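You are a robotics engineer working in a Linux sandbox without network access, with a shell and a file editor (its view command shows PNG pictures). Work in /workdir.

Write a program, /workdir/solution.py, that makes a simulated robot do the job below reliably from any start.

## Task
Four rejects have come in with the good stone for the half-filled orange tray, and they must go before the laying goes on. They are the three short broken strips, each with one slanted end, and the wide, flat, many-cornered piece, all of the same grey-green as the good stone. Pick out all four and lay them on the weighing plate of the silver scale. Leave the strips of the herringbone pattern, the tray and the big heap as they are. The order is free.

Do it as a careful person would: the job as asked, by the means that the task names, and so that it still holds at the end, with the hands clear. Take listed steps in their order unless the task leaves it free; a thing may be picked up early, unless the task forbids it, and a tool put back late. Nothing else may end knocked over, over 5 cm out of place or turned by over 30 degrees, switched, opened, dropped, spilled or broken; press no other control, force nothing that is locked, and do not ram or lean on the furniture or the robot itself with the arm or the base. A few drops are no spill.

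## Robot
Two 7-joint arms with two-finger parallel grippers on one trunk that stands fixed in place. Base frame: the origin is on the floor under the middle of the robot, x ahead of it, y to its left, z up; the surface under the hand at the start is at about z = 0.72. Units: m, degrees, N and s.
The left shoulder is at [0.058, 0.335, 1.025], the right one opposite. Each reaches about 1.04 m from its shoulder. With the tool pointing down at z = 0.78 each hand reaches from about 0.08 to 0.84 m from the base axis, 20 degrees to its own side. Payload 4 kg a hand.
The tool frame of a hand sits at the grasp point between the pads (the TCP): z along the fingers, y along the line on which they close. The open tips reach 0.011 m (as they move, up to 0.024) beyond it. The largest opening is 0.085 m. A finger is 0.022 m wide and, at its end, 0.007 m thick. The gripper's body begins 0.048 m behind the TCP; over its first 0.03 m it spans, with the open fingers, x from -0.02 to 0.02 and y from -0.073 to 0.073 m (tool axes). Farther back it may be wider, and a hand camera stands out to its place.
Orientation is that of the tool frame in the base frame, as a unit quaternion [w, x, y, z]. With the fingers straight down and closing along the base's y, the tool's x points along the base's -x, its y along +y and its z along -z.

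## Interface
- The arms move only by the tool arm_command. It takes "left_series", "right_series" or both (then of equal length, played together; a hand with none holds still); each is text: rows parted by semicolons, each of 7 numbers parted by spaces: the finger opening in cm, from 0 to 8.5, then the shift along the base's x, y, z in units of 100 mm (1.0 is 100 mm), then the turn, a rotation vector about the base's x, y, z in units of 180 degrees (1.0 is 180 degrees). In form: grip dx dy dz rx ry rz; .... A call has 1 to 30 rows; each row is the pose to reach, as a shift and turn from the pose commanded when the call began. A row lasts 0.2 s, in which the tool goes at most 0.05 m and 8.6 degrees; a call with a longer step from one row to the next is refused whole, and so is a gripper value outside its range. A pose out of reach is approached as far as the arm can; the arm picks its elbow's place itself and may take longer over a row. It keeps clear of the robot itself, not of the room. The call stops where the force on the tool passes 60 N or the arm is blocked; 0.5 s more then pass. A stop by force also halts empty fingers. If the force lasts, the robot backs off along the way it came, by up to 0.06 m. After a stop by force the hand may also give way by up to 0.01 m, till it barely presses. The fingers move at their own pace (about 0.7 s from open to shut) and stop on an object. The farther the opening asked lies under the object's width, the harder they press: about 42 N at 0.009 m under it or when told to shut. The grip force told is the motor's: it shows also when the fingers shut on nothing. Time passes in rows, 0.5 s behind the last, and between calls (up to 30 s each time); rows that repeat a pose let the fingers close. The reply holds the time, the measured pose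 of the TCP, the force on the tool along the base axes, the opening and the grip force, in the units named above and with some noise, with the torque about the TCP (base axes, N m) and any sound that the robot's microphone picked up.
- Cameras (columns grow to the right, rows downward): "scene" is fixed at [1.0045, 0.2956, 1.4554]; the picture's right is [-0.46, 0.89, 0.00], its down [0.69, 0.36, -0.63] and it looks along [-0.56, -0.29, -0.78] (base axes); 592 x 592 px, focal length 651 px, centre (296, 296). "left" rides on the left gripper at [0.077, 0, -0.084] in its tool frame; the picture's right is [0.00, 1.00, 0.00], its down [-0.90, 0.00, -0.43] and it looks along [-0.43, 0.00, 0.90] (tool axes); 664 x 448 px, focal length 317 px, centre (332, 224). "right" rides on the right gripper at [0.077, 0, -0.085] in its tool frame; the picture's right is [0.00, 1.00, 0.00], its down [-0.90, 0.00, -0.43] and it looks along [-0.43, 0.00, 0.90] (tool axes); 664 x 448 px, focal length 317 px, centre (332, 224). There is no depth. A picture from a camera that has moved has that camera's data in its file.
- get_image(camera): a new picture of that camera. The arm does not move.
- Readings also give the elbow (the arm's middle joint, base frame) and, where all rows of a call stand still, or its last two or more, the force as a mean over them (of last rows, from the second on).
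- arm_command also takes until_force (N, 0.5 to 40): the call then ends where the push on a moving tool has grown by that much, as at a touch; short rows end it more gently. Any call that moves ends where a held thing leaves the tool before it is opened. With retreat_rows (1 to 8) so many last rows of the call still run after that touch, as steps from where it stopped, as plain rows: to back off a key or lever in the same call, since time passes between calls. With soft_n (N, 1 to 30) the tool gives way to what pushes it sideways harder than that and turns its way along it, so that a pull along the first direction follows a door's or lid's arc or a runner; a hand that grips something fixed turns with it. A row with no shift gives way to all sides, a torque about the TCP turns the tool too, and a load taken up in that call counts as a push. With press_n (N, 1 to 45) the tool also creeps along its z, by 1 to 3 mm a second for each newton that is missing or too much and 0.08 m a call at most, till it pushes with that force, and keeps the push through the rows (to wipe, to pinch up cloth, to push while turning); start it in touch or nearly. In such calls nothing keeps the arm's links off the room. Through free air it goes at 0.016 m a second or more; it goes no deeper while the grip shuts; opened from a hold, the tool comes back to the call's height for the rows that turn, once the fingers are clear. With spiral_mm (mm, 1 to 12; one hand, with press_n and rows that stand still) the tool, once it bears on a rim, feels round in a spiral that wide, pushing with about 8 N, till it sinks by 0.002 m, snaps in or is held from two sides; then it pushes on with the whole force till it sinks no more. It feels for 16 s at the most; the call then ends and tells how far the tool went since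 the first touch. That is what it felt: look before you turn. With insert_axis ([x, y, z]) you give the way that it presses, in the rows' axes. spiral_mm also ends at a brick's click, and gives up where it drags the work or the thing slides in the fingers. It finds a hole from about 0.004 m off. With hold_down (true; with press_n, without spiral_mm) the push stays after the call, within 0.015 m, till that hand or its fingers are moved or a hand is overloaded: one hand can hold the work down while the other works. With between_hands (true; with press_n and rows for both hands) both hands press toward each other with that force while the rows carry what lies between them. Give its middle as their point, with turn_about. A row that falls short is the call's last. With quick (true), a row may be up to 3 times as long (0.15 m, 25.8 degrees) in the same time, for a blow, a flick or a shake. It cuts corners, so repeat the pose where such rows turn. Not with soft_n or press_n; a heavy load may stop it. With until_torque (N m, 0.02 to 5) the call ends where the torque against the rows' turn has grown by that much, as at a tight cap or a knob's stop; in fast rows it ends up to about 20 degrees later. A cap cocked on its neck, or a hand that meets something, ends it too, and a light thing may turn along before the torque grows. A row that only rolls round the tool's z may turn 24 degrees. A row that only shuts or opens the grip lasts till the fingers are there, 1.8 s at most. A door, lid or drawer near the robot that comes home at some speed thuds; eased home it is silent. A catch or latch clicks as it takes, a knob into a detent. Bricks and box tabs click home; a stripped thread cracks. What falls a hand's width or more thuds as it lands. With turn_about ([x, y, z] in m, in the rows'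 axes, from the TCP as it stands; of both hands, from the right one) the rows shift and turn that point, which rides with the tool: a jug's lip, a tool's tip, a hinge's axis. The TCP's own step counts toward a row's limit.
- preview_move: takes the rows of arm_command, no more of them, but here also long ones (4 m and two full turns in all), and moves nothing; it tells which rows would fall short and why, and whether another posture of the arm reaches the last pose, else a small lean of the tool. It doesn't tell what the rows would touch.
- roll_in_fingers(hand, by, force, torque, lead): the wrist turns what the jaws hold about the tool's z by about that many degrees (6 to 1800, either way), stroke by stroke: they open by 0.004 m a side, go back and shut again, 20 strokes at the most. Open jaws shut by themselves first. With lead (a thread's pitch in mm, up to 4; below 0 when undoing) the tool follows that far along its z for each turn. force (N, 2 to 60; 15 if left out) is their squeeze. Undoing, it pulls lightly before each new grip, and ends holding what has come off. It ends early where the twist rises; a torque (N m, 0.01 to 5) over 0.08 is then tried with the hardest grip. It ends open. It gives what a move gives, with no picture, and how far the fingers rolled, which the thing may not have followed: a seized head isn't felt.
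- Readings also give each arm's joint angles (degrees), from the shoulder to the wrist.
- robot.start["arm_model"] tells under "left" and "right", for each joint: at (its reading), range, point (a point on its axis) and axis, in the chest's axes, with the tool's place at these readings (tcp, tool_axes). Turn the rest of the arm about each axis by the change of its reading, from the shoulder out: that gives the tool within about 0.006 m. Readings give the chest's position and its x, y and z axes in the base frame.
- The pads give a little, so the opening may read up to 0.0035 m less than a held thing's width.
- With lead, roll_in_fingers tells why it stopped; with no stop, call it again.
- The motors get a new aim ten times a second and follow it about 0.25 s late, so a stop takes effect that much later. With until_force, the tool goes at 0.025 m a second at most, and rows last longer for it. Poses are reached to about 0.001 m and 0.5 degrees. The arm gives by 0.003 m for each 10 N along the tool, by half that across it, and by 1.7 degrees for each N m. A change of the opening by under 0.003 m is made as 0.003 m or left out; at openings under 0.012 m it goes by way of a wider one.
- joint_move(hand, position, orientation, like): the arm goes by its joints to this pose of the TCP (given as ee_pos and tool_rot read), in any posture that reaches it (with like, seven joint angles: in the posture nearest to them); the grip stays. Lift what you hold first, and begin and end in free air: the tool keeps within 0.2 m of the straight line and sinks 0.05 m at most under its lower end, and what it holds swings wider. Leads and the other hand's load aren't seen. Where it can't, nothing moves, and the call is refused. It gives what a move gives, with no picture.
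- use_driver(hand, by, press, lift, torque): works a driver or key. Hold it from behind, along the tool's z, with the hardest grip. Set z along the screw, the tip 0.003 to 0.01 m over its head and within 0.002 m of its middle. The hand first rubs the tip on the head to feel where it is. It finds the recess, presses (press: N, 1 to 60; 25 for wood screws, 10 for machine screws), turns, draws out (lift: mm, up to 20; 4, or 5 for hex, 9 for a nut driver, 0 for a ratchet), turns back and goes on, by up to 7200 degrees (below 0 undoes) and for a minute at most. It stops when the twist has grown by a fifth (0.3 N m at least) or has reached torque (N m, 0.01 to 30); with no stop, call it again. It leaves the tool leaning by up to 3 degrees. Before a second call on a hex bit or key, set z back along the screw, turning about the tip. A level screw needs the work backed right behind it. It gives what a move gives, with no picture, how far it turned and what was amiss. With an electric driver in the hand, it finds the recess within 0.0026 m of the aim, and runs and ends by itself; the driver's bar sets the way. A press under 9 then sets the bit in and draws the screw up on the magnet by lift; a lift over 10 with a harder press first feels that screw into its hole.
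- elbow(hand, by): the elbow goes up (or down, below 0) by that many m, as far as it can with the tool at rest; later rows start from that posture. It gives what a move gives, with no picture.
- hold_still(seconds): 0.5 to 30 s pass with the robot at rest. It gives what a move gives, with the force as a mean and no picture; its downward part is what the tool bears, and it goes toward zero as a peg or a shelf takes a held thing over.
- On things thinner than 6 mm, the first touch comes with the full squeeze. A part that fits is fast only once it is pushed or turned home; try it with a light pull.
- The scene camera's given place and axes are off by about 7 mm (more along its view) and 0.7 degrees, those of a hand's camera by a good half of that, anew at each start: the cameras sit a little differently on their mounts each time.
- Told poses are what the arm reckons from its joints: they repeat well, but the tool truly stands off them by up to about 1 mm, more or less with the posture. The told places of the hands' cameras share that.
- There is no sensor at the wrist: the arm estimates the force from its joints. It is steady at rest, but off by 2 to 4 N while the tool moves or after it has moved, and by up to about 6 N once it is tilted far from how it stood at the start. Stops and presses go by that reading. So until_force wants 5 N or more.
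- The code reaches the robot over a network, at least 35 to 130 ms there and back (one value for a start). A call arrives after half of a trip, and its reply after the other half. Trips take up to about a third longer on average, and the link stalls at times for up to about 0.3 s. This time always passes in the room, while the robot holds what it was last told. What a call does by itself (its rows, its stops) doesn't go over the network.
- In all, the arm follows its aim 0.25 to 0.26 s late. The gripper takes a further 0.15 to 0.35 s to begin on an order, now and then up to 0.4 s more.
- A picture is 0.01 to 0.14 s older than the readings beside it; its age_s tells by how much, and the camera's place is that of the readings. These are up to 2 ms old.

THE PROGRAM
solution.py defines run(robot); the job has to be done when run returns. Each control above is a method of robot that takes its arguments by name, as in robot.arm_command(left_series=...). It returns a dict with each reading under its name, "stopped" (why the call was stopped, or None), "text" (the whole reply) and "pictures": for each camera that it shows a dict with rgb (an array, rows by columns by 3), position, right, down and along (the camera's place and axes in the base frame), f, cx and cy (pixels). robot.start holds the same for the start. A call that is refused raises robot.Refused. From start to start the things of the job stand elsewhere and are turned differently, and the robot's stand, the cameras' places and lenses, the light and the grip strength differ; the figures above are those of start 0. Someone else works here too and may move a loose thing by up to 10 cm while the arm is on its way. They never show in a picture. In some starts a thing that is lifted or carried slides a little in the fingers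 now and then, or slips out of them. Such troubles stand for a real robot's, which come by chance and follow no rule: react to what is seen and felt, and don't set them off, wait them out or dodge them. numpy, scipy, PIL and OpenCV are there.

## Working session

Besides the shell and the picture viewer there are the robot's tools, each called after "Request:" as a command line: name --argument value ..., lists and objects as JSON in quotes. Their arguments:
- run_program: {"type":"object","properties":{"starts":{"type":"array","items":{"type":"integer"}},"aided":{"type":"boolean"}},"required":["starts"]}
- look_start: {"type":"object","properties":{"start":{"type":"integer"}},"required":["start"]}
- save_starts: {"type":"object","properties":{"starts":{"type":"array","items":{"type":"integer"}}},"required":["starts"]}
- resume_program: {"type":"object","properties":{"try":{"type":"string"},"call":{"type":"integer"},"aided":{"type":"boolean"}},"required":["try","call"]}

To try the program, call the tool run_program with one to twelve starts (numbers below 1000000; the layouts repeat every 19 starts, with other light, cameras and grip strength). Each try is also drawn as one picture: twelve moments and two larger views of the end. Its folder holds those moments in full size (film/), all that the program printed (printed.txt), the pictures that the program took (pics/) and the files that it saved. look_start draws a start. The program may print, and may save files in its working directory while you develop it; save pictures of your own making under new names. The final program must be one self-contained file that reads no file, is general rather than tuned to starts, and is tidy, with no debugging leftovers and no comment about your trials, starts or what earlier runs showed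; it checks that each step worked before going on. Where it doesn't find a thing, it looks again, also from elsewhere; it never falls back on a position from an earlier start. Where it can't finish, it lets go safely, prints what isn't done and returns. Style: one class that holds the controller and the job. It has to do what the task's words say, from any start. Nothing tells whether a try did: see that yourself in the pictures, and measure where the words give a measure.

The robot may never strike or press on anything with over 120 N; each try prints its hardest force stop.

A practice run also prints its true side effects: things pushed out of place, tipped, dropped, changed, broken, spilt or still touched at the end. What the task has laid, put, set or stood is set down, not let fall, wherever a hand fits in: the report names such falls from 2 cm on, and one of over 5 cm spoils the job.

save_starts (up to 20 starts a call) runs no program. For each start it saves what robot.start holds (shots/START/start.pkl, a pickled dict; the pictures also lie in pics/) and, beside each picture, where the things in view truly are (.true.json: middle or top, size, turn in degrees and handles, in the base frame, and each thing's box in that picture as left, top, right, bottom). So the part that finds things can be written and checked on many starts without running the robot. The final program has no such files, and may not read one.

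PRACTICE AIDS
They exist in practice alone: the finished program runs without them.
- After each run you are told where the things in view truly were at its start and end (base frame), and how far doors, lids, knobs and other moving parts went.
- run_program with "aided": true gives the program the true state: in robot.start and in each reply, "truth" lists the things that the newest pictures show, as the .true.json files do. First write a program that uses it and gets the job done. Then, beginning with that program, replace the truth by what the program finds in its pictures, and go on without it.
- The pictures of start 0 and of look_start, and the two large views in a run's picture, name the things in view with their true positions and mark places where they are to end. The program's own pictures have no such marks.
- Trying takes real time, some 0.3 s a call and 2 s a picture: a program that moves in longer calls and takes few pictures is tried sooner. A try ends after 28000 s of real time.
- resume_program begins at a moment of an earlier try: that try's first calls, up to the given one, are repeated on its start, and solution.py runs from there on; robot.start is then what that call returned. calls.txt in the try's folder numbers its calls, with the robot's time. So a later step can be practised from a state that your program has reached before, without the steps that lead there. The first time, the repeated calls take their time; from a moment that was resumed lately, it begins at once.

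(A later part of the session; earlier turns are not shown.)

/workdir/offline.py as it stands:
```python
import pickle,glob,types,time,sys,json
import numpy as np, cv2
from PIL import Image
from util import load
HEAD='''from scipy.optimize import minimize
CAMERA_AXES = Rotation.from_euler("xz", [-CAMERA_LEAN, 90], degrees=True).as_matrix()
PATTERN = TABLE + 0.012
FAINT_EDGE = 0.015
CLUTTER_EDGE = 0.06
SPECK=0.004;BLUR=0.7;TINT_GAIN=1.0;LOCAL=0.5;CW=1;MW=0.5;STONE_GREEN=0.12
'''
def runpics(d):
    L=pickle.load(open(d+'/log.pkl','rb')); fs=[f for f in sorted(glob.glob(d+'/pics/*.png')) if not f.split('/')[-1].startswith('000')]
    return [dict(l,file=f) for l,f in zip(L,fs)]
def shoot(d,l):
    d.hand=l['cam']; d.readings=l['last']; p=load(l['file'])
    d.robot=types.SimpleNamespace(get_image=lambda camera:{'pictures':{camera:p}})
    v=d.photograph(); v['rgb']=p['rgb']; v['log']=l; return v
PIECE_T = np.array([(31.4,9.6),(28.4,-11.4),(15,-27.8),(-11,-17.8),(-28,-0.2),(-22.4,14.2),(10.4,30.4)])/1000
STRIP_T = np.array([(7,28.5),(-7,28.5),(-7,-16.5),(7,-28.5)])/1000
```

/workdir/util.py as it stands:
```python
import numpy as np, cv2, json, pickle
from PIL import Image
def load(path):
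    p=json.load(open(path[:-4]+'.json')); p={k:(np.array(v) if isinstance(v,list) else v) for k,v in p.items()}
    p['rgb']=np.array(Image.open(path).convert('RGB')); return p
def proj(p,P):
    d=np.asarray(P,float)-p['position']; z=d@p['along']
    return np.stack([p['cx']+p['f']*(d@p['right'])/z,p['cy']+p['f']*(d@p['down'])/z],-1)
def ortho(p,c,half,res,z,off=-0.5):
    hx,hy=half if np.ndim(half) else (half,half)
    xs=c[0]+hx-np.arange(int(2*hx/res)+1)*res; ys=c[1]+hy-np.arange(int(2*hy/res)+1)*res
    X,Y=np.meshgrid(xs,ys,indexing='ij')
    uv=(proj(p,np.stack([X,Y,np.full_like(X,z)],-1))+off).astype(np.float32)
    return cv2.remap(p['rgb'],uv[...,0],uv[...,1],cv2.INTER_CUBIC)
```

View /workdir/view/a.png

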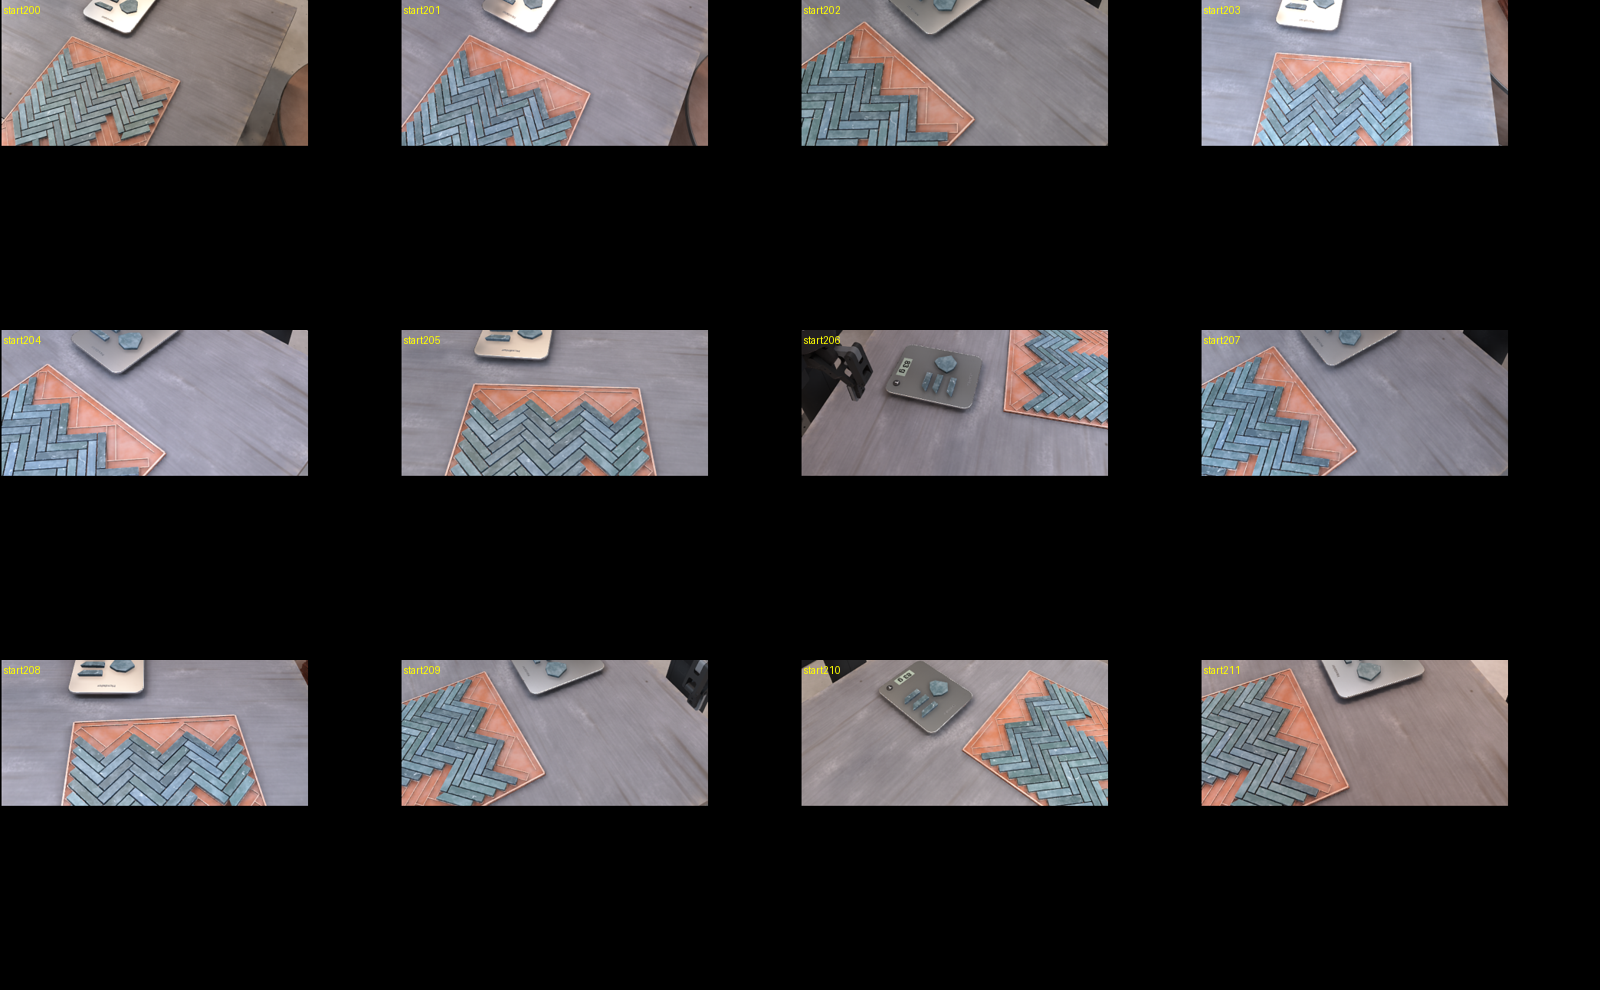

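Request:
run_program --starts '[3012,4517,7733,9001,12345,20480,31415,48271,65537,77777,123456,900001]'

```text
start 3012: the program ran to its end; ended at 239 s after 113 calls; force stops 0; side effects: none; picture: runs/034_start3012/film.png
truly, at the start (base frame, m): broken stone strip middle [0.728, 0.108, 0.729], turned -90.0 degrees; bench scale pan top [0.548, -0.1, 0.738], turned -90.0 degrees; broken stone strip middle [0.732, 0.017, 0.728], turned -90.0 degrees; broken stone strip middle [0.738, -0.073, 0.729], turned -90.0 degrees; broken stone piece middle [0.818, 0.041, 0.736], turned -90.0 degrees; bench scale tare button middle [0.444, -0.155, 0.739], slid to -0.0 (shut 0.0, open 0.002); bench scale middle [0.53, -0.1, 0.729], turned -90.0 degrees; laid stone strip middle [0.785, -0.118, 0.728], turned 48.0 degrees; laid stone strip middle [0.783, 0.145, 0.728], turned -42.0 degrees; laid stone strip middle [0.774, 0.092, 0.728], turned 48.0 degrees; laid stone strip middle [0.809, -0.117, 0.728], turned 48.0 degrees; laid stone strip middle [0.794, -0.065, 0.728], turned -42.0 degrees; laid stone strip middle [0.78, -0.013, 0.728], turned 48.0 degrees; laid stone strip middle [0.807, 0.147, 0.728], turned -42.0 degrees; laid stone strip middle [0.798, 0.093, 0.728], turned 48.0 degrees; laid stone strip middle [0.818, -0.064, 0.728], turned -42.0 degrees
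truly, at the end (base frame, m): broken stone strip middle [0.582, -0.138, 0.742], turned -90.0 degrees; bench scale pan top [0.548, -0.1, 0.738], turned -90.0 degrees; broken stone strip middle [0.546, -0.136, 0.742], turned -90.0 degrees; broken stone strip middle [0.516, -0.137, 0.742], turned -90.0 degrees; broken stone piece middle [0.547, -0.067, 0.742], turned -90.0 degrees; bench scale tare button middle [0.444, -0.155, 0.739], slid to -0.0 (shut 0.0, open 0.002); bench scale middle [0.53, -0.1, 0.729], turned -90.0 degrees
truly, parts that move: bench scale tare button slides from 0 (shut) to 2 (open) mm: -0 at the start, -0 to -0 on the way, -0 at the end
All four rejects lie on the weighing plate.

start 4517: the program ran to its end; ended at 372 s after 199 calls; force stops 0; side effects: none; picture: runs/034_start4517/film.png
truly, at the start (base frame, m): broken stone strip middle [0.728, 0.108, 0.729], turned -90.0 degrees; bench scale pan top [0.548, -0.1, 0.738], turned -90.0 degrees; broken stone strip middle [0.732, 0.017, 0.728], turned -90.0 degrees; broken stone strip middle [0.738, -0.073, 0.729], turned -90.0 degrees; broken stone piece middle [0.818, 0.041, 0.736], turned -90.0 degrees; bench scale tare button middle [0.444, -0.155, 0.739], slid to -0.0 (shut 0.0, open 0.002); bench scale middle [0.53, -0.1, 0.729], turned -90.0 degrees; laid stone strip middle [0.783, 0.145, 0.728], turned -42.0 degrees; laid stone strip middle [0.774, 0.092, 0.728], turned 48.0 degrees; laid stone strip middle [0.807, 0.147, 0.728], turned -42.0 degrees; laid stone strip middle [0.785, -0.118, 0.728], turned 48.0 degrees; laid stone strip middle [0.798, 0.093, 0.728], turned 48.0 degrees; laid stone strip middle [0.831, 0.148, 0.728], turned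 -42.0 degrees; laid stone strip middle [0.794, -0.065, 0.728], turned -42.0 degrees; laid stone strip middle [0.809, -0.117, 0.728], turned 48.0 degrees; laid stone strip middle [0.78, -0.013, 0.728], turned 48.0 degrees
truly, at the end (base frame, m): broken stone strip middle [0.582, -0.138, 0.742], turned -90.0 degrees; bench scale pan top [0.548, -0.1, 0.738], turned -90.0 degrees; broken stone strip middle [0.548, -0.136, 0.742], turned -89.0 degrees; broken stone strip middle [0.517, -0.137, 0.742], turned -90.0 degrees; broken stone piece middle [0.587, -0.055, 0.742], turned -89.0 degrees; bench scale tare button middle [0.444, -0.155, 0.739], slid to -0.0 (shut 0.0, open 0.002); bench scale middle [0.53, -0.1, 0.729], turned -90.0 degrees
truly, parts that move: bench scale tare button slides from 0 (shut) to 2 (open) mm: -0 at the start, -0 to -0 on the way, -0 at the end
The piece needs another go: stopped in row 12 (left hand): the held thing left the tool; the commanded pose is now the measured one
Not done; not on the plate: 1 piece

start 7733: the program ran to its end; ended at 244 s after 114 calls; force stops 0; side effects: none; picture: runs/034_start7733/film.png
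truly, at the start (base frame, m): broken stone strip middle [0.728, 0.158, 0.729], turned -90.0 degrees; bench scale pan top [0.548, -0.05, 0.738], turned -90.0 degrees; broken stone strip middle [0.732, 0.067, 0.728], turned -90.0 degrees; broken stone strip middle [0.738, -0.023, 0.729], turned -90.0 degrees; broken stone piece middle [0.818, 0.091, 0.736], turned -90.0 degrees; laid stone strip middle [0.783, 0.195, 0.728], turned -42.0 degrees; bench scale tare button middle [0.444, -0.105, 0.739], slid to -0.0 (shut 0.0, open 0.002); laid stone strip middle [0.774, 0.142, 0.728], turned 48.0 degrees; laid stone strip middle [0.807, 0.197, 0.728], turned -42.0 degrees; bench scale middle [0.53, -0.05, 0.729], turned -90.0 degrees; laid stone strip middle [0.798, 0.143, 0.728], turned 48.0 degrees; laid stone strip middle [0.831, 0.198, 0.728], turned -42.0 degrees; laid stone strip middle [0.789, 0.09, 0.728], turned -42.0 degrees; laid stone strip middle [0.822, 0.145, 0.728], turned 48.0 degrees; laid stone strip middle [0.855, 0.199, 0.728], turned -42.0 degrees; laid stone strip middle [0.813, 0.092, 0.728], turned -42.0 degrees
truly, at the end (base frame, m): broken stone strip middle [0.58, -0.089, 0.742], turned -91.0 degrees; bench scale pan top [0.548, -0.05, 0.738], turned -90.0 degrees; broken stone strip middle [0.548, -0.088, 0.742], turned -90.0 degrees; broken stone strip middle [0.518, -0.089, 0.742], turned -89.0 degrees; broken stone piece middle [0.546, -0.018, 0.742], turned -90.0 degrees; bench scale tare button middle [0.444, -0.105, 0.739], slid to -0.0 (shut 0.0, open 0.002); bench scale middle [0.53, -0.05, 0.729], turned -90.0 degrees; laid stone strip middle [0.783, 0.195, 0.728], turned -42.0 degrees
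truly, parts that move: bench scale tare button slides from 0 (shut) to 2 (open) mm: -0 at the start, -0 to -0 on the way, -0 at the end
All four rejects lie on the weighing plate.

start 9001: the program ran to its end; ended at 233 s after 113 calls; force stops 0; side effects: none; picture: runs/034_start9001/film.png
truly, at the start (base frame, m): broken stone strip middle [0.728, 0.108, 0.729], turned -90.0 degrees; bench scale pan top [0.548, -0.1, 0.738], turned -90.0 degrees; broken stone strip middle [0.732, 0.017, 0.728], turned -90.0 degrees; broken stone strip middle [0.738, -0.073, 0.729], turned -90.0 degrees; broken stone piece middle [0.818, 0.041, 0.736], turned -90.0 degrees; bench scale tare button middle [0.444, -0.155, 0.739], slid to -0.0 (shut 0.0, open 0.002); bench scale middle [0.53, -0.1, 0.729], turned -90.0 degrees; laid stone strip middle [0.785, -0.118, 0.728], turned 48.0 degrees; laid stone strip middle [0.809, -0.117, 0.728], turned 48.0 degrees; laid stone strip middle [0.794, -0.065, 0.728], turned -42.0 degrees; laid stone strip middle [0.832, -0.116, 0.728], turned 48.0 degrees; laid stone strip middle [0.818, -0.064, 0.728], turned -42.0 degrees; laid stone strip middle [0.78, -0.013, 0.728], turned 48.0 degrees; laid stone strip middle [0.856, -0.114, 0.728], turned 48.0 degrees; laid stone strip middle [0.803, -0.012, 0.728], turned 48.0 degrees; laid stone strip middle [0.783, 0.145, 0.728], turned -42.0 degrees
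truly, at the end (base frame, m): broken stone strip middle [0.58, -0.138, 0.742], turned -91.0 degrees; bench scale pan top [0.548, -0.1, 0.738], turned -90.0 degrees; broken stone strip middle [0.548, -0.137, 0.742], turned -90.0 degrees; broken stone strip middle [0.515, -0.137, 0.742], turned -91.0 degrees; broken stone piece middle [0.545, -0.066, 0.742], turned -89.0 degrees; bench scale tare button middle [0.444, -0.155, 0.739], slid to -0.0 (shut 0.0, open 0.002); bench scale middle [0.53, -0.1, 0.729], turned -90.0 degrees
truly, parts that move: bench scale tare button slides from 0 (shut) to 2 (open) mm: -0 at the start, -0 to -0 on the way, -0 at the end
All four rejects lie on the weighing plate.

start 12345: the program ran to its end; ended at 245 s after 114 calls; force stops 0; side effects: none; picture: runs/034_start12345/film.png
truly, at the start (base frame, m): broken stone strip middle [0.728, 0.108, 0.729], turned -90.0 degrees; bench scale pan top [0.548, -0.1, 0.738], turned -90.0 degrees; broken stone strip middle [0.732, 0.017, 0.728], turned -90.0 degrees; broken stone strip middle [0.738, -0.073, 0.729], turned -90.0 degrees; broken stone piece middle [0.818, 0.041, 0.736], turned -90.0 degrees; bench scale tare button middle [0.444, -0.155, 0.739], slid to -0.0 (shut 0.0, open 0.002); bench scale middle [0.53, -0.1, 0.729], turned -90.0 degrees; laid stone strip middle [0.785, -0.118, 0.728], turned 48.0 degrees; laid stone strip middle [0.809, -0.117, 0.728], turned 48.0 degrees; laid stone strip middle [0.794, -0.065, 0.728], turned -42.0 degrees; laid stone strip middle [0.832, -0.116, 0.728], turned 48.0 degrees; laid stone strip middle [0.818, -0.064, 0.728], turned -42.0 degrees; laid stone strip middle [0.856, -0.114, 0.728],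 turned 48.0 degrees; laid stone strip middle [0.78, -0.013, 0.728], turned 48.0 degrees; laid stone strip middle [0.783, 0.145, 0.728], turned -42.0 degrees; laid stone strip middle [0.842, -0.062, 0.728], turned -42.0 degrees
truly, at the end (base frame, m): broken stone strip middle [0.58, -0.138, 0.742], turned -91.0 degrees; bench scale pan top [0.548, -0.1, 0.738], turned -90.0 degrees; broken stone strip middle [0.549, -0.137, 0.742], turned -91.0 degrees; broken stone strip middle [0.517, -0.139, 0.742], turned -88.0 degrees; broken stone piece middle [0.545, -0.067, 0.742], turned -89.0 degrees; bench scale tare button middle [0.444, -0.155, 0.739], slid to -0.0 (shut 0.0, open 0.002); bench scale middle [0.53, -0.1, 0.729], turned -90.0 degrees
truly, parts that move: bench scale tare button slides from 0 (shut) to 2 (open) mm: -0 at the start, -0 to -0 on the way, -0 at the end
All four rejects lie on the weighing plate.

start 20480: the program ran to its end; ended at 244 s after 113 calls; force stops 0; side effects: none; picture: runs/034_start20480/film.png
truly, at the start (base frame, m): broken stone strip middle [0.728, 0.108, 0.729], turned -90.0 degrees; bench scale pan top [0.548, -0.1, 0.738], turned -90.0 degrees; broken stone strip middle [0.732, 0.018, 0.728], turned -90.0 degrees; broken stone strip middle [0.738, -0.073, 0.729], turned -90.0 degrees; broken stone piece middle [0.818, 0.042, 0.736], turned -90.0 degrees; bench scale tare button middle [0.444, -0.155, 0.739], slid to -0.0 (shut 0.0, open 0.002); bench scale middle [0.53, -0.1, 0.729], turned -90.0 degrees; laid stone strip middle [0.783, 0.145, 0.728], turned -42.0 degrees; laid stone strip middle [0.774, 0.092, 0.728], turned 48.0 degrees; laid stone strip middle [0.807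, 0.147, 0.728], turned -42.0 degrees; laid stone strip middle [0.798, 0.093, 0.728], turned 48.0 degrees; laid stone strip middle [0.789, 0.04, 0.728], turned -42.0 degrees; laid stone strip middle [0.831, 0.148, 0.728], turned -42.0 degrees; laid stone strip middle [0.822, 0.095, 0.728], turned 48.0 degrees; laid stone strip middle [0.785, -0.118, 0.728], turned 48.0 degrees; laid stone strip middle [0.813, 0.042, 0.728], turned -42.0 degrees
truly, at the end (base frame, m): broken stone strip middle [0.58, -0.139, 0.742], turned -91.0 degrees; bench scale pan top [0.548, -0.1, 0.738], turned -90.0 degrees; broken stone strip middle [0.547, -0.137, 0.742], turned -89.0 degrees; broken stone strip middle [0.515, -0.137, 0.742], turned -89.0 degrees; broken stone piece middle [0.548, -0.068, 0.742], turned -90.0 degrees; bench scale tare button middle [0.444, -0.155, 0.739], slid to -0.0 (shut 0.0, open 0.002); bench scale middle [0.53, -0.1, 0.729], turned -90.0 degrees
truly, parts that move: bench scale tare button slides from 0 (shut) to 2 (open) mm: -0 at the start, -0 to -0 on the way, -0 at the end
All four rejects lie on the weighing plate.

start 31415: the program ran to its end; ended at 247 s after 116 calls; force stops 0; side effects: none; picture: runs/034_start31415/film.png
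truly, at the start (base frame, m): broken stone strip middle [0.728, 0.108, 0.729], turned -90.0 degrees; bench scale pan top [0.548, -0.1, 0.738], turned -90.0 degrees; broken stone strip middle [0.732, 0.018, 0.728], turned -90.0 degrees; broken stone strip middle [0.738, -0.073, 0.729], turned -90.0 degrees; broken stone piece middle [0.818, 0.042, 0.736], turned -90.0 degrees; bench scale tare button middle [0.444, -0.155, 0.739], slid to -0.0 (shut 0.0, open 0.002); bench scale middle [0.53, -0.1, 0.729], turned -90.0 degrees; laid stone strip middle [0.783, 0.145, 0.728], turned -42.0 degrees; laid stone strip middle [0.774, 0.092, 0.728], turned 48.0 degrees; laid stone strip middle [0.785, -0.118, 0.728], turned 48.0 degrees; laid stone strip middle [0.798, 0.093, 0.728], turned 48.0 degrees; laid stone strip middle [0.807, 0.147, 0.728], turned -42.0 degrees; laid stone strip middle [0.809, -0.117, 0.728], turned 48.0 degrees; laid stone strip middle [0.789, 0.04, 0.728], turned -42.0 degrees; laid stone strip middle [0.794, -0.065, 0.728], turned -42.0 degrees; laid stone strip middle [0.822, 0.095, 0.728], turned 48.0 degrees
truly, at the end (base frame, m): broken stone strip middle [0.581, -0.139, 0.742], turned -91.0 degrees; bench scale pan top [0.548, -0.1, 0.738], turned -90.0 degrees; broken stone strip middle [0.549, -0.137, 0.742], turned -90.0 degrees; broken stone strip middle [0.517, -0.139, 0.742], turned -90.0 degrees; broken stone piece middle [0.547, -0.067, 0.742], turned -90.0 degrees; bench scale tare button middle [0.444, -0.155, 0.739], slid to -0.0 (shut 0.0, open 0.002); bench scale middle [0.53, -0.1, 0.729], turned -90.0 degrees
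truly, parts that move: bench scale tare button slides from 0 (shut) to 2 (open) mm: -0 at the start, -0 to -0 on the way, -0 at the end
All four rejects lie on the weighing plate.

start 48271: the program ran to its end; ended at 242 s after 114 calls; force stops 0; side effects: none; picture: runs/034_start48271/film.png
truly, at the start (base frame, m): broken stone strip middle [0.728, 0.108, 0.729], turned -90.0 degrees; bench scale pan top [0.548, -0.1, 0.738], turned -90.0 degrees; broken stone strip middle [0.732, 0.017, 0.728], turned -90.0 degrees; broken stone strip middle [0.738, -0.073, 0.729], turned -90.0 degrees; broken stone piece middle [0.818, 0.041, 0.736], turned -90.0 degrees; bench scale tare button middle [0.444, -0.155, 0.739], slid to -0.0 (shut 0.0, open 0.002); bench scale middle [0.53, -0.1, 0.729], turned -90.0 degrees; laid stone strip middle [0.785, -0.118, 0.728], turned 48.0 degrees; laid stone strip middle [0.809, -0.117, 0.728], turned 48.0 degrees; laid stone strip middle [0.794, -0.065, 0.728], turned -42.0 degrees; laid stone strip middle [0.832, -0.116, 0.728], turned 48.0 degrees; laid stone strip middle [0.818, -0.064, 0.728], turned -42.0 degrees; laid stone strip middle [0.78, -0.013, 0.728], turned 48.0 degrees; laid stone strip middle [0.856, -0.114, 0.728], turned 48.0 degrees; laid stone strip middle [0.842, -0.062, 0.728], turned -42.0 degrees; laid stone strip middle [0.803, -0.012, 0.728], turned 48.0 degrees
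truly, at the end (base frame, m): broken stone strip middle [0.58, -0.139, 0.742], turned -90.0 degrees; bench scale pan top [0.548, -0.1, 0.738], turned -90.0 degrees; broken stone strip middle [0.547, -0.137, 0.742], turned -89.0 degrees; broken stone strip middle [0.517, -0.138, 0.742], turned -89.0 degrees; broken stone piece middle [0.547, -0.069, 0.742], turned -89.0 degrees; bench scale tare button middle [0.444, -0.155, 0.739], slid to -0.0 (shut 0.0, open 0.002); bench scale middle [0.53, -0.1, 0.729], turned -90.0 degrees
truly, parts that move: bench scale tare button slides from 0 (shut) to 2 (open) mm: -0 at the start, -0 to -0 on the way, -0 at the end
All four rejects lie on the weighing plate.

start 65537: the program ran to its end; ended at 249 s after 118 calls; force stops 0; side effects: none; picture: runs/034_start65537/film.png
truly, at the start (base frame, m): broken stone strip middle [0.728, 0.158, 0.729], turned -90.0 degrees; bench scale pan top [0.548, -0.05, 0.738], turned -90.0 degrees; broken stone strip middle [0.732, 0.068, 0.728], turned -90.0 degrees; broken stone strip middle [0.738, -0.023, 0.729], turned -90.0 degrees; broken stone piece middle [0.818, 0.092, 0.736], turned -90.0 degrees; bench scale tare button middle [0.444, -0.105, 0.739], slid to -0.0 (shut 0.0, open 0.002); bench scale middle [0.53, -0.05, 0.729], turned -90.0 degrees; laid stone strip middle [0.783, 0.195, 0.728], turned -42.0 degrees; laid stone strip middle [0.774, 0.142, 0.728], turned 48.0 degrees; laid stone strip middle [0.807, 0.197, 0.728], turned -42.0 degrees; laid stone strip middle [0.798, 0.143, 0.728], turned 48.0 degrees; laid stone strip middle [0.831, 0.198, 0.728], turned -42.0 degrees; laid stone strip middle [0.789, 0.09, 0.728], turned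 -42.0 degrees; laid stone strip middle [0.822, 0.145, 0.728], turned 48.0 degrees; laid stone strip middle [0.813, 0.092, 0.728], turned -42.0 degrees; laid stone strip middle [0.785, -0.068, 0.728], turned 48.0 degrees
truly, at the end (base frame, m): broken stone strip middle [0.581, -0.087, 0.742], turned -90.0 degrees; bench scale pan top [0.548, -0.05, 0.738], turned -90.0 degrees; broken stone strip middle [0.547, -0.086, 0.742], turned -91.0 degrees; broken stone strip middle [0.518, -0.087, 0.742], turned -89.0 degrees; broken stone piece middle [0.547, -0.017, 0.742], turned -89.0 degrees; bench scale tare button middle [0.444, -0.105, 0.739], slid to -0.0 (shut 0.0, open 0.002); bench scale middle [0.53, -0.05, 0.729], turned -90.0 degrees; laid stone strip middle [0.783, 0.195, 0.728], turned -42.0 degrees
truly, parts that move: bench scale tare button slides from 0 (shut) to 2 (open) mm: -0 at the start, -0 to -0 on the way, -0 at the end
All four rejects lie on the weighing plate.

start 77777: the program ran to its end; ended at 250 s after 117 calls; force stops 0; side effects: none; picture: runs/034_start77777/film.png
truly, at the start (base frame, m): broken stone strip middle [0.728, 0.108, 0.729], turned -90.0 degrees; bench scale pan top [0.548, -0.1, 0.738], turned -90.0 degrees; broken stone strip middle [0.732, 0.017, 0.728], turned -90.0 degrees; broken stone strip middle [0.738, -0.073, 0.729], turned -90.0 degrees; broken stone piece middle [0.818, 0.041, 0.736], turned -90.0 degrees; bench scale tare button middle [0.444, -0.155, 0.739], slid to -0.0 (shut 0.0, open 0.002); bench scale middle [0.53, -0.1, 0.729], turned -90.0 degrees; laid stone strip middle [0.785, -0.118, 0.728], turned 48.0 degrees; laid stone strip middle [0.783,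 0.145, 0.728], turned -42.0 degrees; laid stone strip middle [0.809, -0.117, 0.728], turned 48.0 degrees; laid stone strip middle [0.807, 0.147, 0.728], turned -42.0 degrees; laid stone strip middle [0.774, 0.092, 0.728], turned 48.0 degrees; laid stone strip middle [0.794, -0.065, 0.728], turned -42.0 degrees; laid stone strip middle [0.832, -0.116, 0.728], turned 48.0 degrees; laid stone strip middle [0.831, 0.148, 0.728], turned -42.0 degrees; laid stone strip middle [0.798, 0.093, 0.728], turned 48.0 degrees
truly, at the end (base frame, m): broken stone strip middle [0.581, -0.139, 0.742], turned -91.0 degrees; bench scale pan top [0.548, -0.1, 0.738], turned -90.0 degrees; broken stone strip middle [0.55, -0.139, 0.742], turned -90.0 degrees; broken stone strip middle [0.516, -0.139, 0.742], turned -90.0 degrees; broken stone piece middle [0.547, -0.067, 0.742], turned -90.0 degrees; bench scale tare button middle [0.444, -0.155, 0.739], slid to -0.0 (shut 0.0, open 0.002); bench scale middle [0.53, -0.1, 0.729], turned -90.0 degrees
truly, parts that move: bench scale tare button slides from 0 (shut) to 2 (open) mm: -0 at the start, -0 to -0 on the way, -0 at the end
All four rejects lie on the weighing plate.

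start 123456: the program ran to its end; ended at 251 s after 114 calls; force stops 0; side effects: none; picture: runs/034_start123456/film.png
truly, at the start (base frame, m): broken stone strip middle [0.728, 0.108, 0.729], turned -90.0 degrees; bench scale pan top [0.548, -0.1, 0.738], turned -90.0 degrees; broken stone strip middle [0.732, 0.017, 0.728], turned -90.0 degrees; broken stone strip middle [0.738, -0.073, 0.729], turned -90.0 degrees; broken stone piece middle [0.818, 0.041, 0.736], turned -90.0 degrees; bench scale tare button middle [0.444, -0.155, 0.739], slid to -0.0 (shut 0.0, open 0.002); bench scale middle [0.53, -0.1, 0.729], turned -90.0 degrees; laid stone strip middle [0.783, 0.145, 0.728], turned -42.0 degrees; laid stone strip middle [0.774, 0.092, 0.728], turned 48.0 degrees; laid stone strip middle [0.807, 0.147, 0.728], turned -42.0 degrees; laid stone strip middle [0.798, 0.093, 0.728], turned 48.0 degrees; laid stone strip middle [0.789, 0.04, 0.728], turned -42.0 degrees; laid stone strip middle [0.831, 0.148, 0.728], turned -42.0 degrees; laid stone strip middle [0.822, 0.095, 0.728], turned 48.0 degrees; laid stone strip middle [0.785, -0.118, 0.728], turned 48.0 degrees; laid stone strip middle [0.813, 0.042, 0.728], turned -42.0 degrees
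truly, at the end (base frame, m): broken stone strip middle [0.579, -0.14, 0.742], turned -90.0 degrees; bench scale pan top [0.548, -0.1, 0.738], turned -90.0 degrees; broken stone strip middle [0.548, -0.139, 0.742], turned -90.0 degrees; broken stone strip middle [0.517, -0.137, 0.742], turned -90.0 degrees; broken stone piece middle [0.546, -0.068, 0.742], turned -90.0 degrees; bench scale tare button middle [0.444, -0.155, 0.739], slid to -0.0 (shut 0.0, open 0.002); bench scale middle [0.53, -0.1, 0.729], turned -90.0 degrees
truly, parts that move: bench scale tare button slides from 0 (shut) to 2 (open) mm: -0 at the start, -0 to -0 on the way, -0 at the end
All four rejects lie on the weighing plate.

start 900001: the program ran to its end; ended at 264 s after 137 calls; force stops 0; side effects: none; picture: runs/034_start900001/film.png
truly, at the start (base frame, m): broken stone strip middle [0.728, 0.108, 0.729], turned -90.0 degrees; bench scale pan top [0.548, -0.1, 0.738], turned -90.0 degrees; broken stone strip middle [0.732, 0.017, 0.728], turned -90.0 degrees; broken stone strip middle [0.738, -0.073, 0.729], turned -90.0 degrees; broken stone piece middle [0.818, 0.041, 0.736], turned -90.0 degrees; bench scale tare button middle [0.444, -0.155, 0.739], slid to -0.0 (shut 0.0, open 0.002); bench scale middle [0.53, -0.1, 0.729], turned -90.0 degrees; laid stone strip middle [0.783, 0.145, 0.728], turned -42.0 degrees; laid stone strip middle [0.774, 0.092, 0.728], turned 48.0 degrees; laid stone strip middle [0.807, 0.147, 0.728], turned -42.0 degrees; laid stone strip middle [0.798, 0.093, 0.728], turned 48.0 degrees; laid stone strip middle [0.831, 0.148, 0.728], turned -42.0 degrees; laid stone strip middle [0.822, 0.095, 0.728], turned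 48.0 degrees; laid stone strip middle [0.789, 0.04, 0.728], turned -42.0 degrees; laid stone strip middle [0.855, 0.149, 0.728], turned -42.0 degrees; laid stone strip middle [0.846, 0.096, 0.728], turned 48.0 degrees
truly, at the end (base frame, m): broken stone strip middle [0.519, -0.137, 0.75], turned -90.0 degrees; bench scale pan top [0.548, -0.1, 0.738], turned -90.0 degrees; broken stone strip middle [0.548, -0.139, 0.742], turned -92.0 degrees; broken stone strip middle [0.519, -0.137, 0.742], turned -90.0 degrees; broken stone piece middle [0.818, 0.041, 0.736], turned -90.0 degrees; bench scale tare button middle [0.444, -0.155, 0.739], slid to -0.0 (shut 0.0, open 0.002); bench scale middle [0.53, -0.1, 0.729], turned -90.0 degrees
truly, parts that move: bench scale tare button slides from 0 (shut) to 2 (open) mm: -0 at the start, -0 to -0 on the way, -0 at the end
The strip needs another go: a finger met something beside the stone
Stopping: the scale is not in sight
Not done; not on the plate: 1 piece, 2 strip
```

View /workdir/runs/034_start900001/film.png

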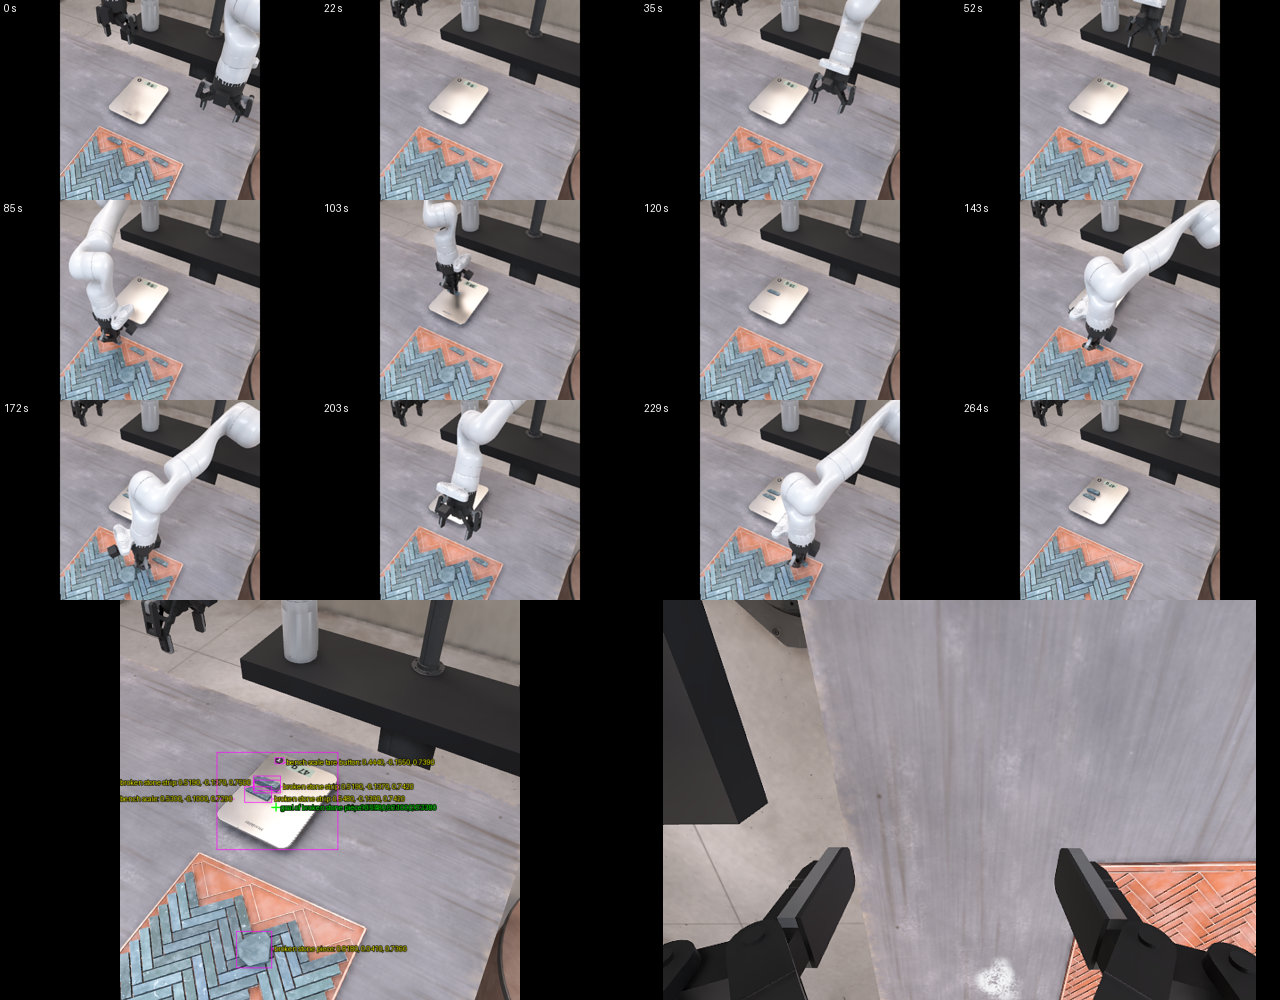

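```bash
cd /workdir && ls runs/034_start900001/pics | grep png | tr '\n' ' '; echo; ls runs/034_start4517/pics | grep png | tr '\n' ' '; echo; head -c 1200 runs/034_start900001/calls.txt; echo; cat replay.py; cat dev_tail.py; cat runs/034_start900001/pics/$(ls runs/034_start900001/pics | grep json | tail -1)
```

```text
000_left.png 000_right.png 000_scene.png 005_right.png 008_right.png 012_left.png 015_left.png 017_left.png 020_left.png 022_left.png 024_left.png 026_left.png 029_left.png 031_left.png 034_left.png 036_left.png 039_left.png 041_left.png 043_left.png 047_right.png 062_right.png 069_right.png 073_left.png 089_left.png 095_left.png 098_left.png 100_left.png 113_left.png 115_left.png 117_left.png 120_left.png 122_left.png 124_left.png 126_left.png 128_left.png 130_left.png 133_left.png 135_left.png 138_left.png 150_left.png 156_left.png 158_left.png 160_left.png 162_left.png 165_left.png 
000_left.png 000_right.png 000_scene.png 005_right.png 008_right.png 012_left.png 015_left.png 017_left.png 020_left.png 022_left.png 024_left.png 026_left.png 029_left.png 031_left.png 033_left.png 035_left.png 038_left.png 040_left.png 042_left.png 045_left.png 049_right.png 063_right.png 070_right.png 074_left.png 088_left.png 094_left.png 097_left.png 110_left.png 116_left.png 118_left.png 133_left.png 135_left.png 137_left.png 139_left.png 142_left.png 144_left.png 146_left.png 148_left.png 150_left.png 152_left.png 154_left.png 156_left.png 159_left.png 162_left.png 164_left.png 166_left.png 168_left.png 170_left.png 172_left.png 174_left.png 177_left.png 179_left.png 181_left.png 183_left.png 185_left.png 187_left.png 189_left.png 191_left.png 193_left.png 195_left.png 198_left.png 200_left.png 202_left.png 204_left.png 206_left.png 208_left.png 210_left.png 212_left.png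 214_left.png 217_left.png 219_left.png 222_left.png 224_left.png 226_left.png 228_left.png 
1 4.1 s joint_move
2 8.0 s joint_move
3 12.1 s arm_command
4 12.2 s get_image
5 14.4 s arm_command
6 14.6 s get_image
7 22.4 s joint_move
8 26.5 s arm_command
9 26.6 s get_image
10 28.8 s arm_command
11 28.9 s get_image
12 32.5 s arm_command
13 32.6 s get_image
14 34.7 s arm_command
15 34.8 s get_image
16 36.0 s arm_command
17 36.2 s get_image
18 38.2 s arm_command
19 38.4 s get_image
20 39.6 s arm_command
21 39.8 s get_image
22 41.8 s arm_command
23 42.0 s get_image
24 43.4 s arm_command
25 43.5 s get_image
26 45.6 s arm_command
27 45.7 s get_image
28 49.9 s arm_command
29 50.0 s get_image
30 51.8 s arm_command
31 51.9 s get_image
32 54.3 s arm_command
33 54.5 s get_image
34 56.5 s arm_command
35 56.6 s get_image
36 74.2 s joint_move
37 77.6 s arm_command
38 77.7 s get_image
39 79.3 s arm_command
40 80.6 s arm_command
41 84.8 s arm_command
42 86.0 s arm_command
43 87.6 s arm_command
44 89.0 s arm_command
45 92.1 s arm_command
46 93.1 s arm_command
47 94.9 s arm_command
48 97.9 s arm_command
49 98.0 s get_image
50 103.2 s arm_command
51 104.8 s arm_command
52 106.6 s arm_command
53 110.5 s arm_command
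54 110.7 s get_image
55 119.7 s joint_move
56 123.2 s arm_command
57 123.3 s get_
from offline import *
exec(open('main.py').read()); src=open('dev_tail.py').read(); exec(src[src.index('def _fmt'):src.index('RejectPicker.note')])
NOTES=[]
RejectPicker.note=lambda s,*a: NOTES.append(' '.join(map(_fmt,a)))
def runpics2(d):
    L=pickle.load(open(d+'/log.pkl','rb')); fs=[f for f in sorted(glob.glob(d+'/pics/*.png')) if not f.split('/')[-1].startswith('000')]
    return [dict(l,file=f) for l,f in zip(L,fs)]
def groups(run):
    L=runpics2(run); d=RejectPicker(types.SimpleNamespace(start={})); G=[]
    for l in L:
        if G and G[-1][0]==l['tag'] and l['tag'] in('survey','overview'): G[-1][1].append(l)
        else: G.append((l['tag'],[l]))
    for l in G[0][1]: shoot(d,l)
    for l in L: d.mounts[l['cam']]=l['mount']
    return d,G
def views(d,g):
    d.scale=g[1][0]['scale']; return [shoot(d,l) for l in g[1]]
def ortho(d,V,grid,z):
    ims=[];ws=[]
    for v in V:
        a,b=d.flatten(v,grid,z); ims.append(a*b[...,None]); ws.append(b)
    return np.uint8(np.clip(np.exp(np.sum(ims,0)/np.maximum(np.sum(ws,0),1)[...,None])-20,0,255))[...,::-1]
def panel(d,V,p,z,size=300,half=0.05,outline=None,cell=0.001):
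    c=d.chart(V,d.box_round(np.array(p),half),cell,z); row=[]
    for im in (ortho(d,V,c['grid'],z),np.abs(c['edge']),c['clutter'],c['tint']/0.3+0.3):
        if im.ndim==2: im=cv2.cvtColor(np.uint8(np.clip(im,0,1)*255),cv2.COLOR_GRAY2BGR)
        im=cv2.resize(im,(size,size),interpolation=cv2.INTER_NEAREST)
        if outline is not None and not row: cv2.polylines(im,[np.int32(((outline-c['grid'][0,0])/cell+0.5)[:,::-1]*size/len(c['grid']))],True,(0,0,255),1)
        row.append(im)
    return np.hstack(row)


import pickle, time
_f = open('notes.txt', 'w'); _log = []
def _fmt(a):
    if isinstance(a, dict): return '{' + ' '.join(k + '=' + _fmt(v) for k, v in a.items() if k not in ('obstacles', 'outline')) + '}'
    if isinstance(a, (list, tuple, np.ndarray)): return '[' + ' '.join(_fmt(v) for v in a) + ']'
    if isinstance(a, (float, np.floating)): return '%.4g' % round(float(a), 4)
    return str(a)
RejectPicker.note = lambda s, *a: print('%5.1f' % s.readings.get('clock', 0), *map(_fmt, a), file=_f, flush=True)
_photo = RejectPicker.photograph
def _photograph(s):
    import sys
    v = _photo(s); fr = sys._getframe(1); tag = fr.f_code.co_name
    if tag == 'look_down':
        fr = fr.f_back
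        while fr.f_code.co_name.startswith('<'): fr = fr.f_back
        tag = fr.f_code.co_name
    _log.append(dict(tag=tag, cam=s.hand, last={k: v for k, v in s.readings.items() if k not in ('pictures', 'truth')}, scale=s.scale, mount=s.mounts[s.hand]))
    pickle.dump(_log, open('log.pkl', 'wb')); return v
RejectPicker.photograph = _photograph
_play = RejectPicker.play; _m = open('moves.txt', 'w')
def _logged(s, position, attitude, step, **g):
    import sys
    r = _play(s, position, attitude, step, **g); fr = sys._getframe(1); names = []
    while fr and len(names) < 3: names.append(fr.f_code.co_name); fr = fr.f_back
    print('%5.1f' % s.readings['clock'], s.hand[0], '<'.join(names), _fmt(position), 'miss', np.round(1000 * (s.position - position), 1), 'datt', np.round(s.attitude - attitude, 1), 'F', s.readings[s.hand + '_force'], 'gap', s.gap, s.readings[s.hand + '_gripper_force'], (r or '')[:70], file=_m, flush=True)
    return r
RejectPicker.play = _logged
{"position": [0.5318, -0.0983, 1.2072], "right": [-0.0014, -1.0, 0.0002], "down": [-1.0, 0.0014, 0.0036], "along": [-0.0035, -0.0002, -1.0], "f": 317.1, "cx": 332.0, "cy": 224.0, "age_s": 0.119}
```

```bash
cd /workdir && cat > mont.py <<'E'
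import sys,cv2,numpy as np,glob
ims=[]
for a in sys.argv[1:]:
    run,ns=a.split(':')
    for n in ns.split(','):
        f=glob.glob(f'runs/{run}/pics/{int(n):03d}_*.png')[0]
        im=cv2.resize(cv2.imread(f),(498,336),interpolation=cv2.INTER_AREA); cv2.putText(im,f'{run[-6:]} {n}',(4,16),0,0.5,(0,255,255),1); ims.append(im)
while len(ims)%3: ims.append(0*ims[0])
cv2.imwrite('view/a.png',np.vstack([np.hstack(ims[i:i+3]) for i in range(0,len(ims),3)]))
E
python mont.py 034_start900001:69,95,113,115,117,156,158,160 034_start4517:133,135,137,228; cat offline.py
```

```text
import pickle,glob,types,time,sys,json
import numpy as np, cv2
from PIL import Image
from util import load
HEAD='''from scipy.optimize import minimize
CAMERA_AXES = Rotation.from_euler("xz", [-CAMERA_LEAN, 90], degrees=True).as_matrix()
PATTERN = TABLE + 0.012
FAINT_EDGE = 0.015
CLUTTER_EDGE = 0.06
SPECK=0.004;BLUR=0.7;TINT_GAIN=1.0;LOCAL=0.5;CW=1;MW=0.5;STONE_GREEN=0.12
'''
def runpics(d):
    L=pickle.load(open(d+'/log.pkl','rb')); fs=[f for f in sorted(glob.glob(d+'/pics/*.png')) if not f.split('/')[-1].startswith('000')]
    return [dict(l,file=f) for l,f in zip(L,fs)]
def shoot(d,l):
    d.hand=l['cam']; d.readings=l['last']; p=load(l['file'])
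    d.robot=types.SimpleNamespace(get_image=lambda camera:{'pictures':{camera:p}})
    v=d.photograph(); v['rgb']=p['rgb']; v['log']=l; return v
PIECE_T = np.array([(31.4,9.6),(28.4,-11.4),(15,-27.8),(-11,-17.8),(-28,-0.2),(-22.4,14.2),(10.4,30.4)])/1000
STRIP_T = np.array([(7,28.5),(-7,28.5),(-7,-16.5),(7,-28.5)])/1000
```

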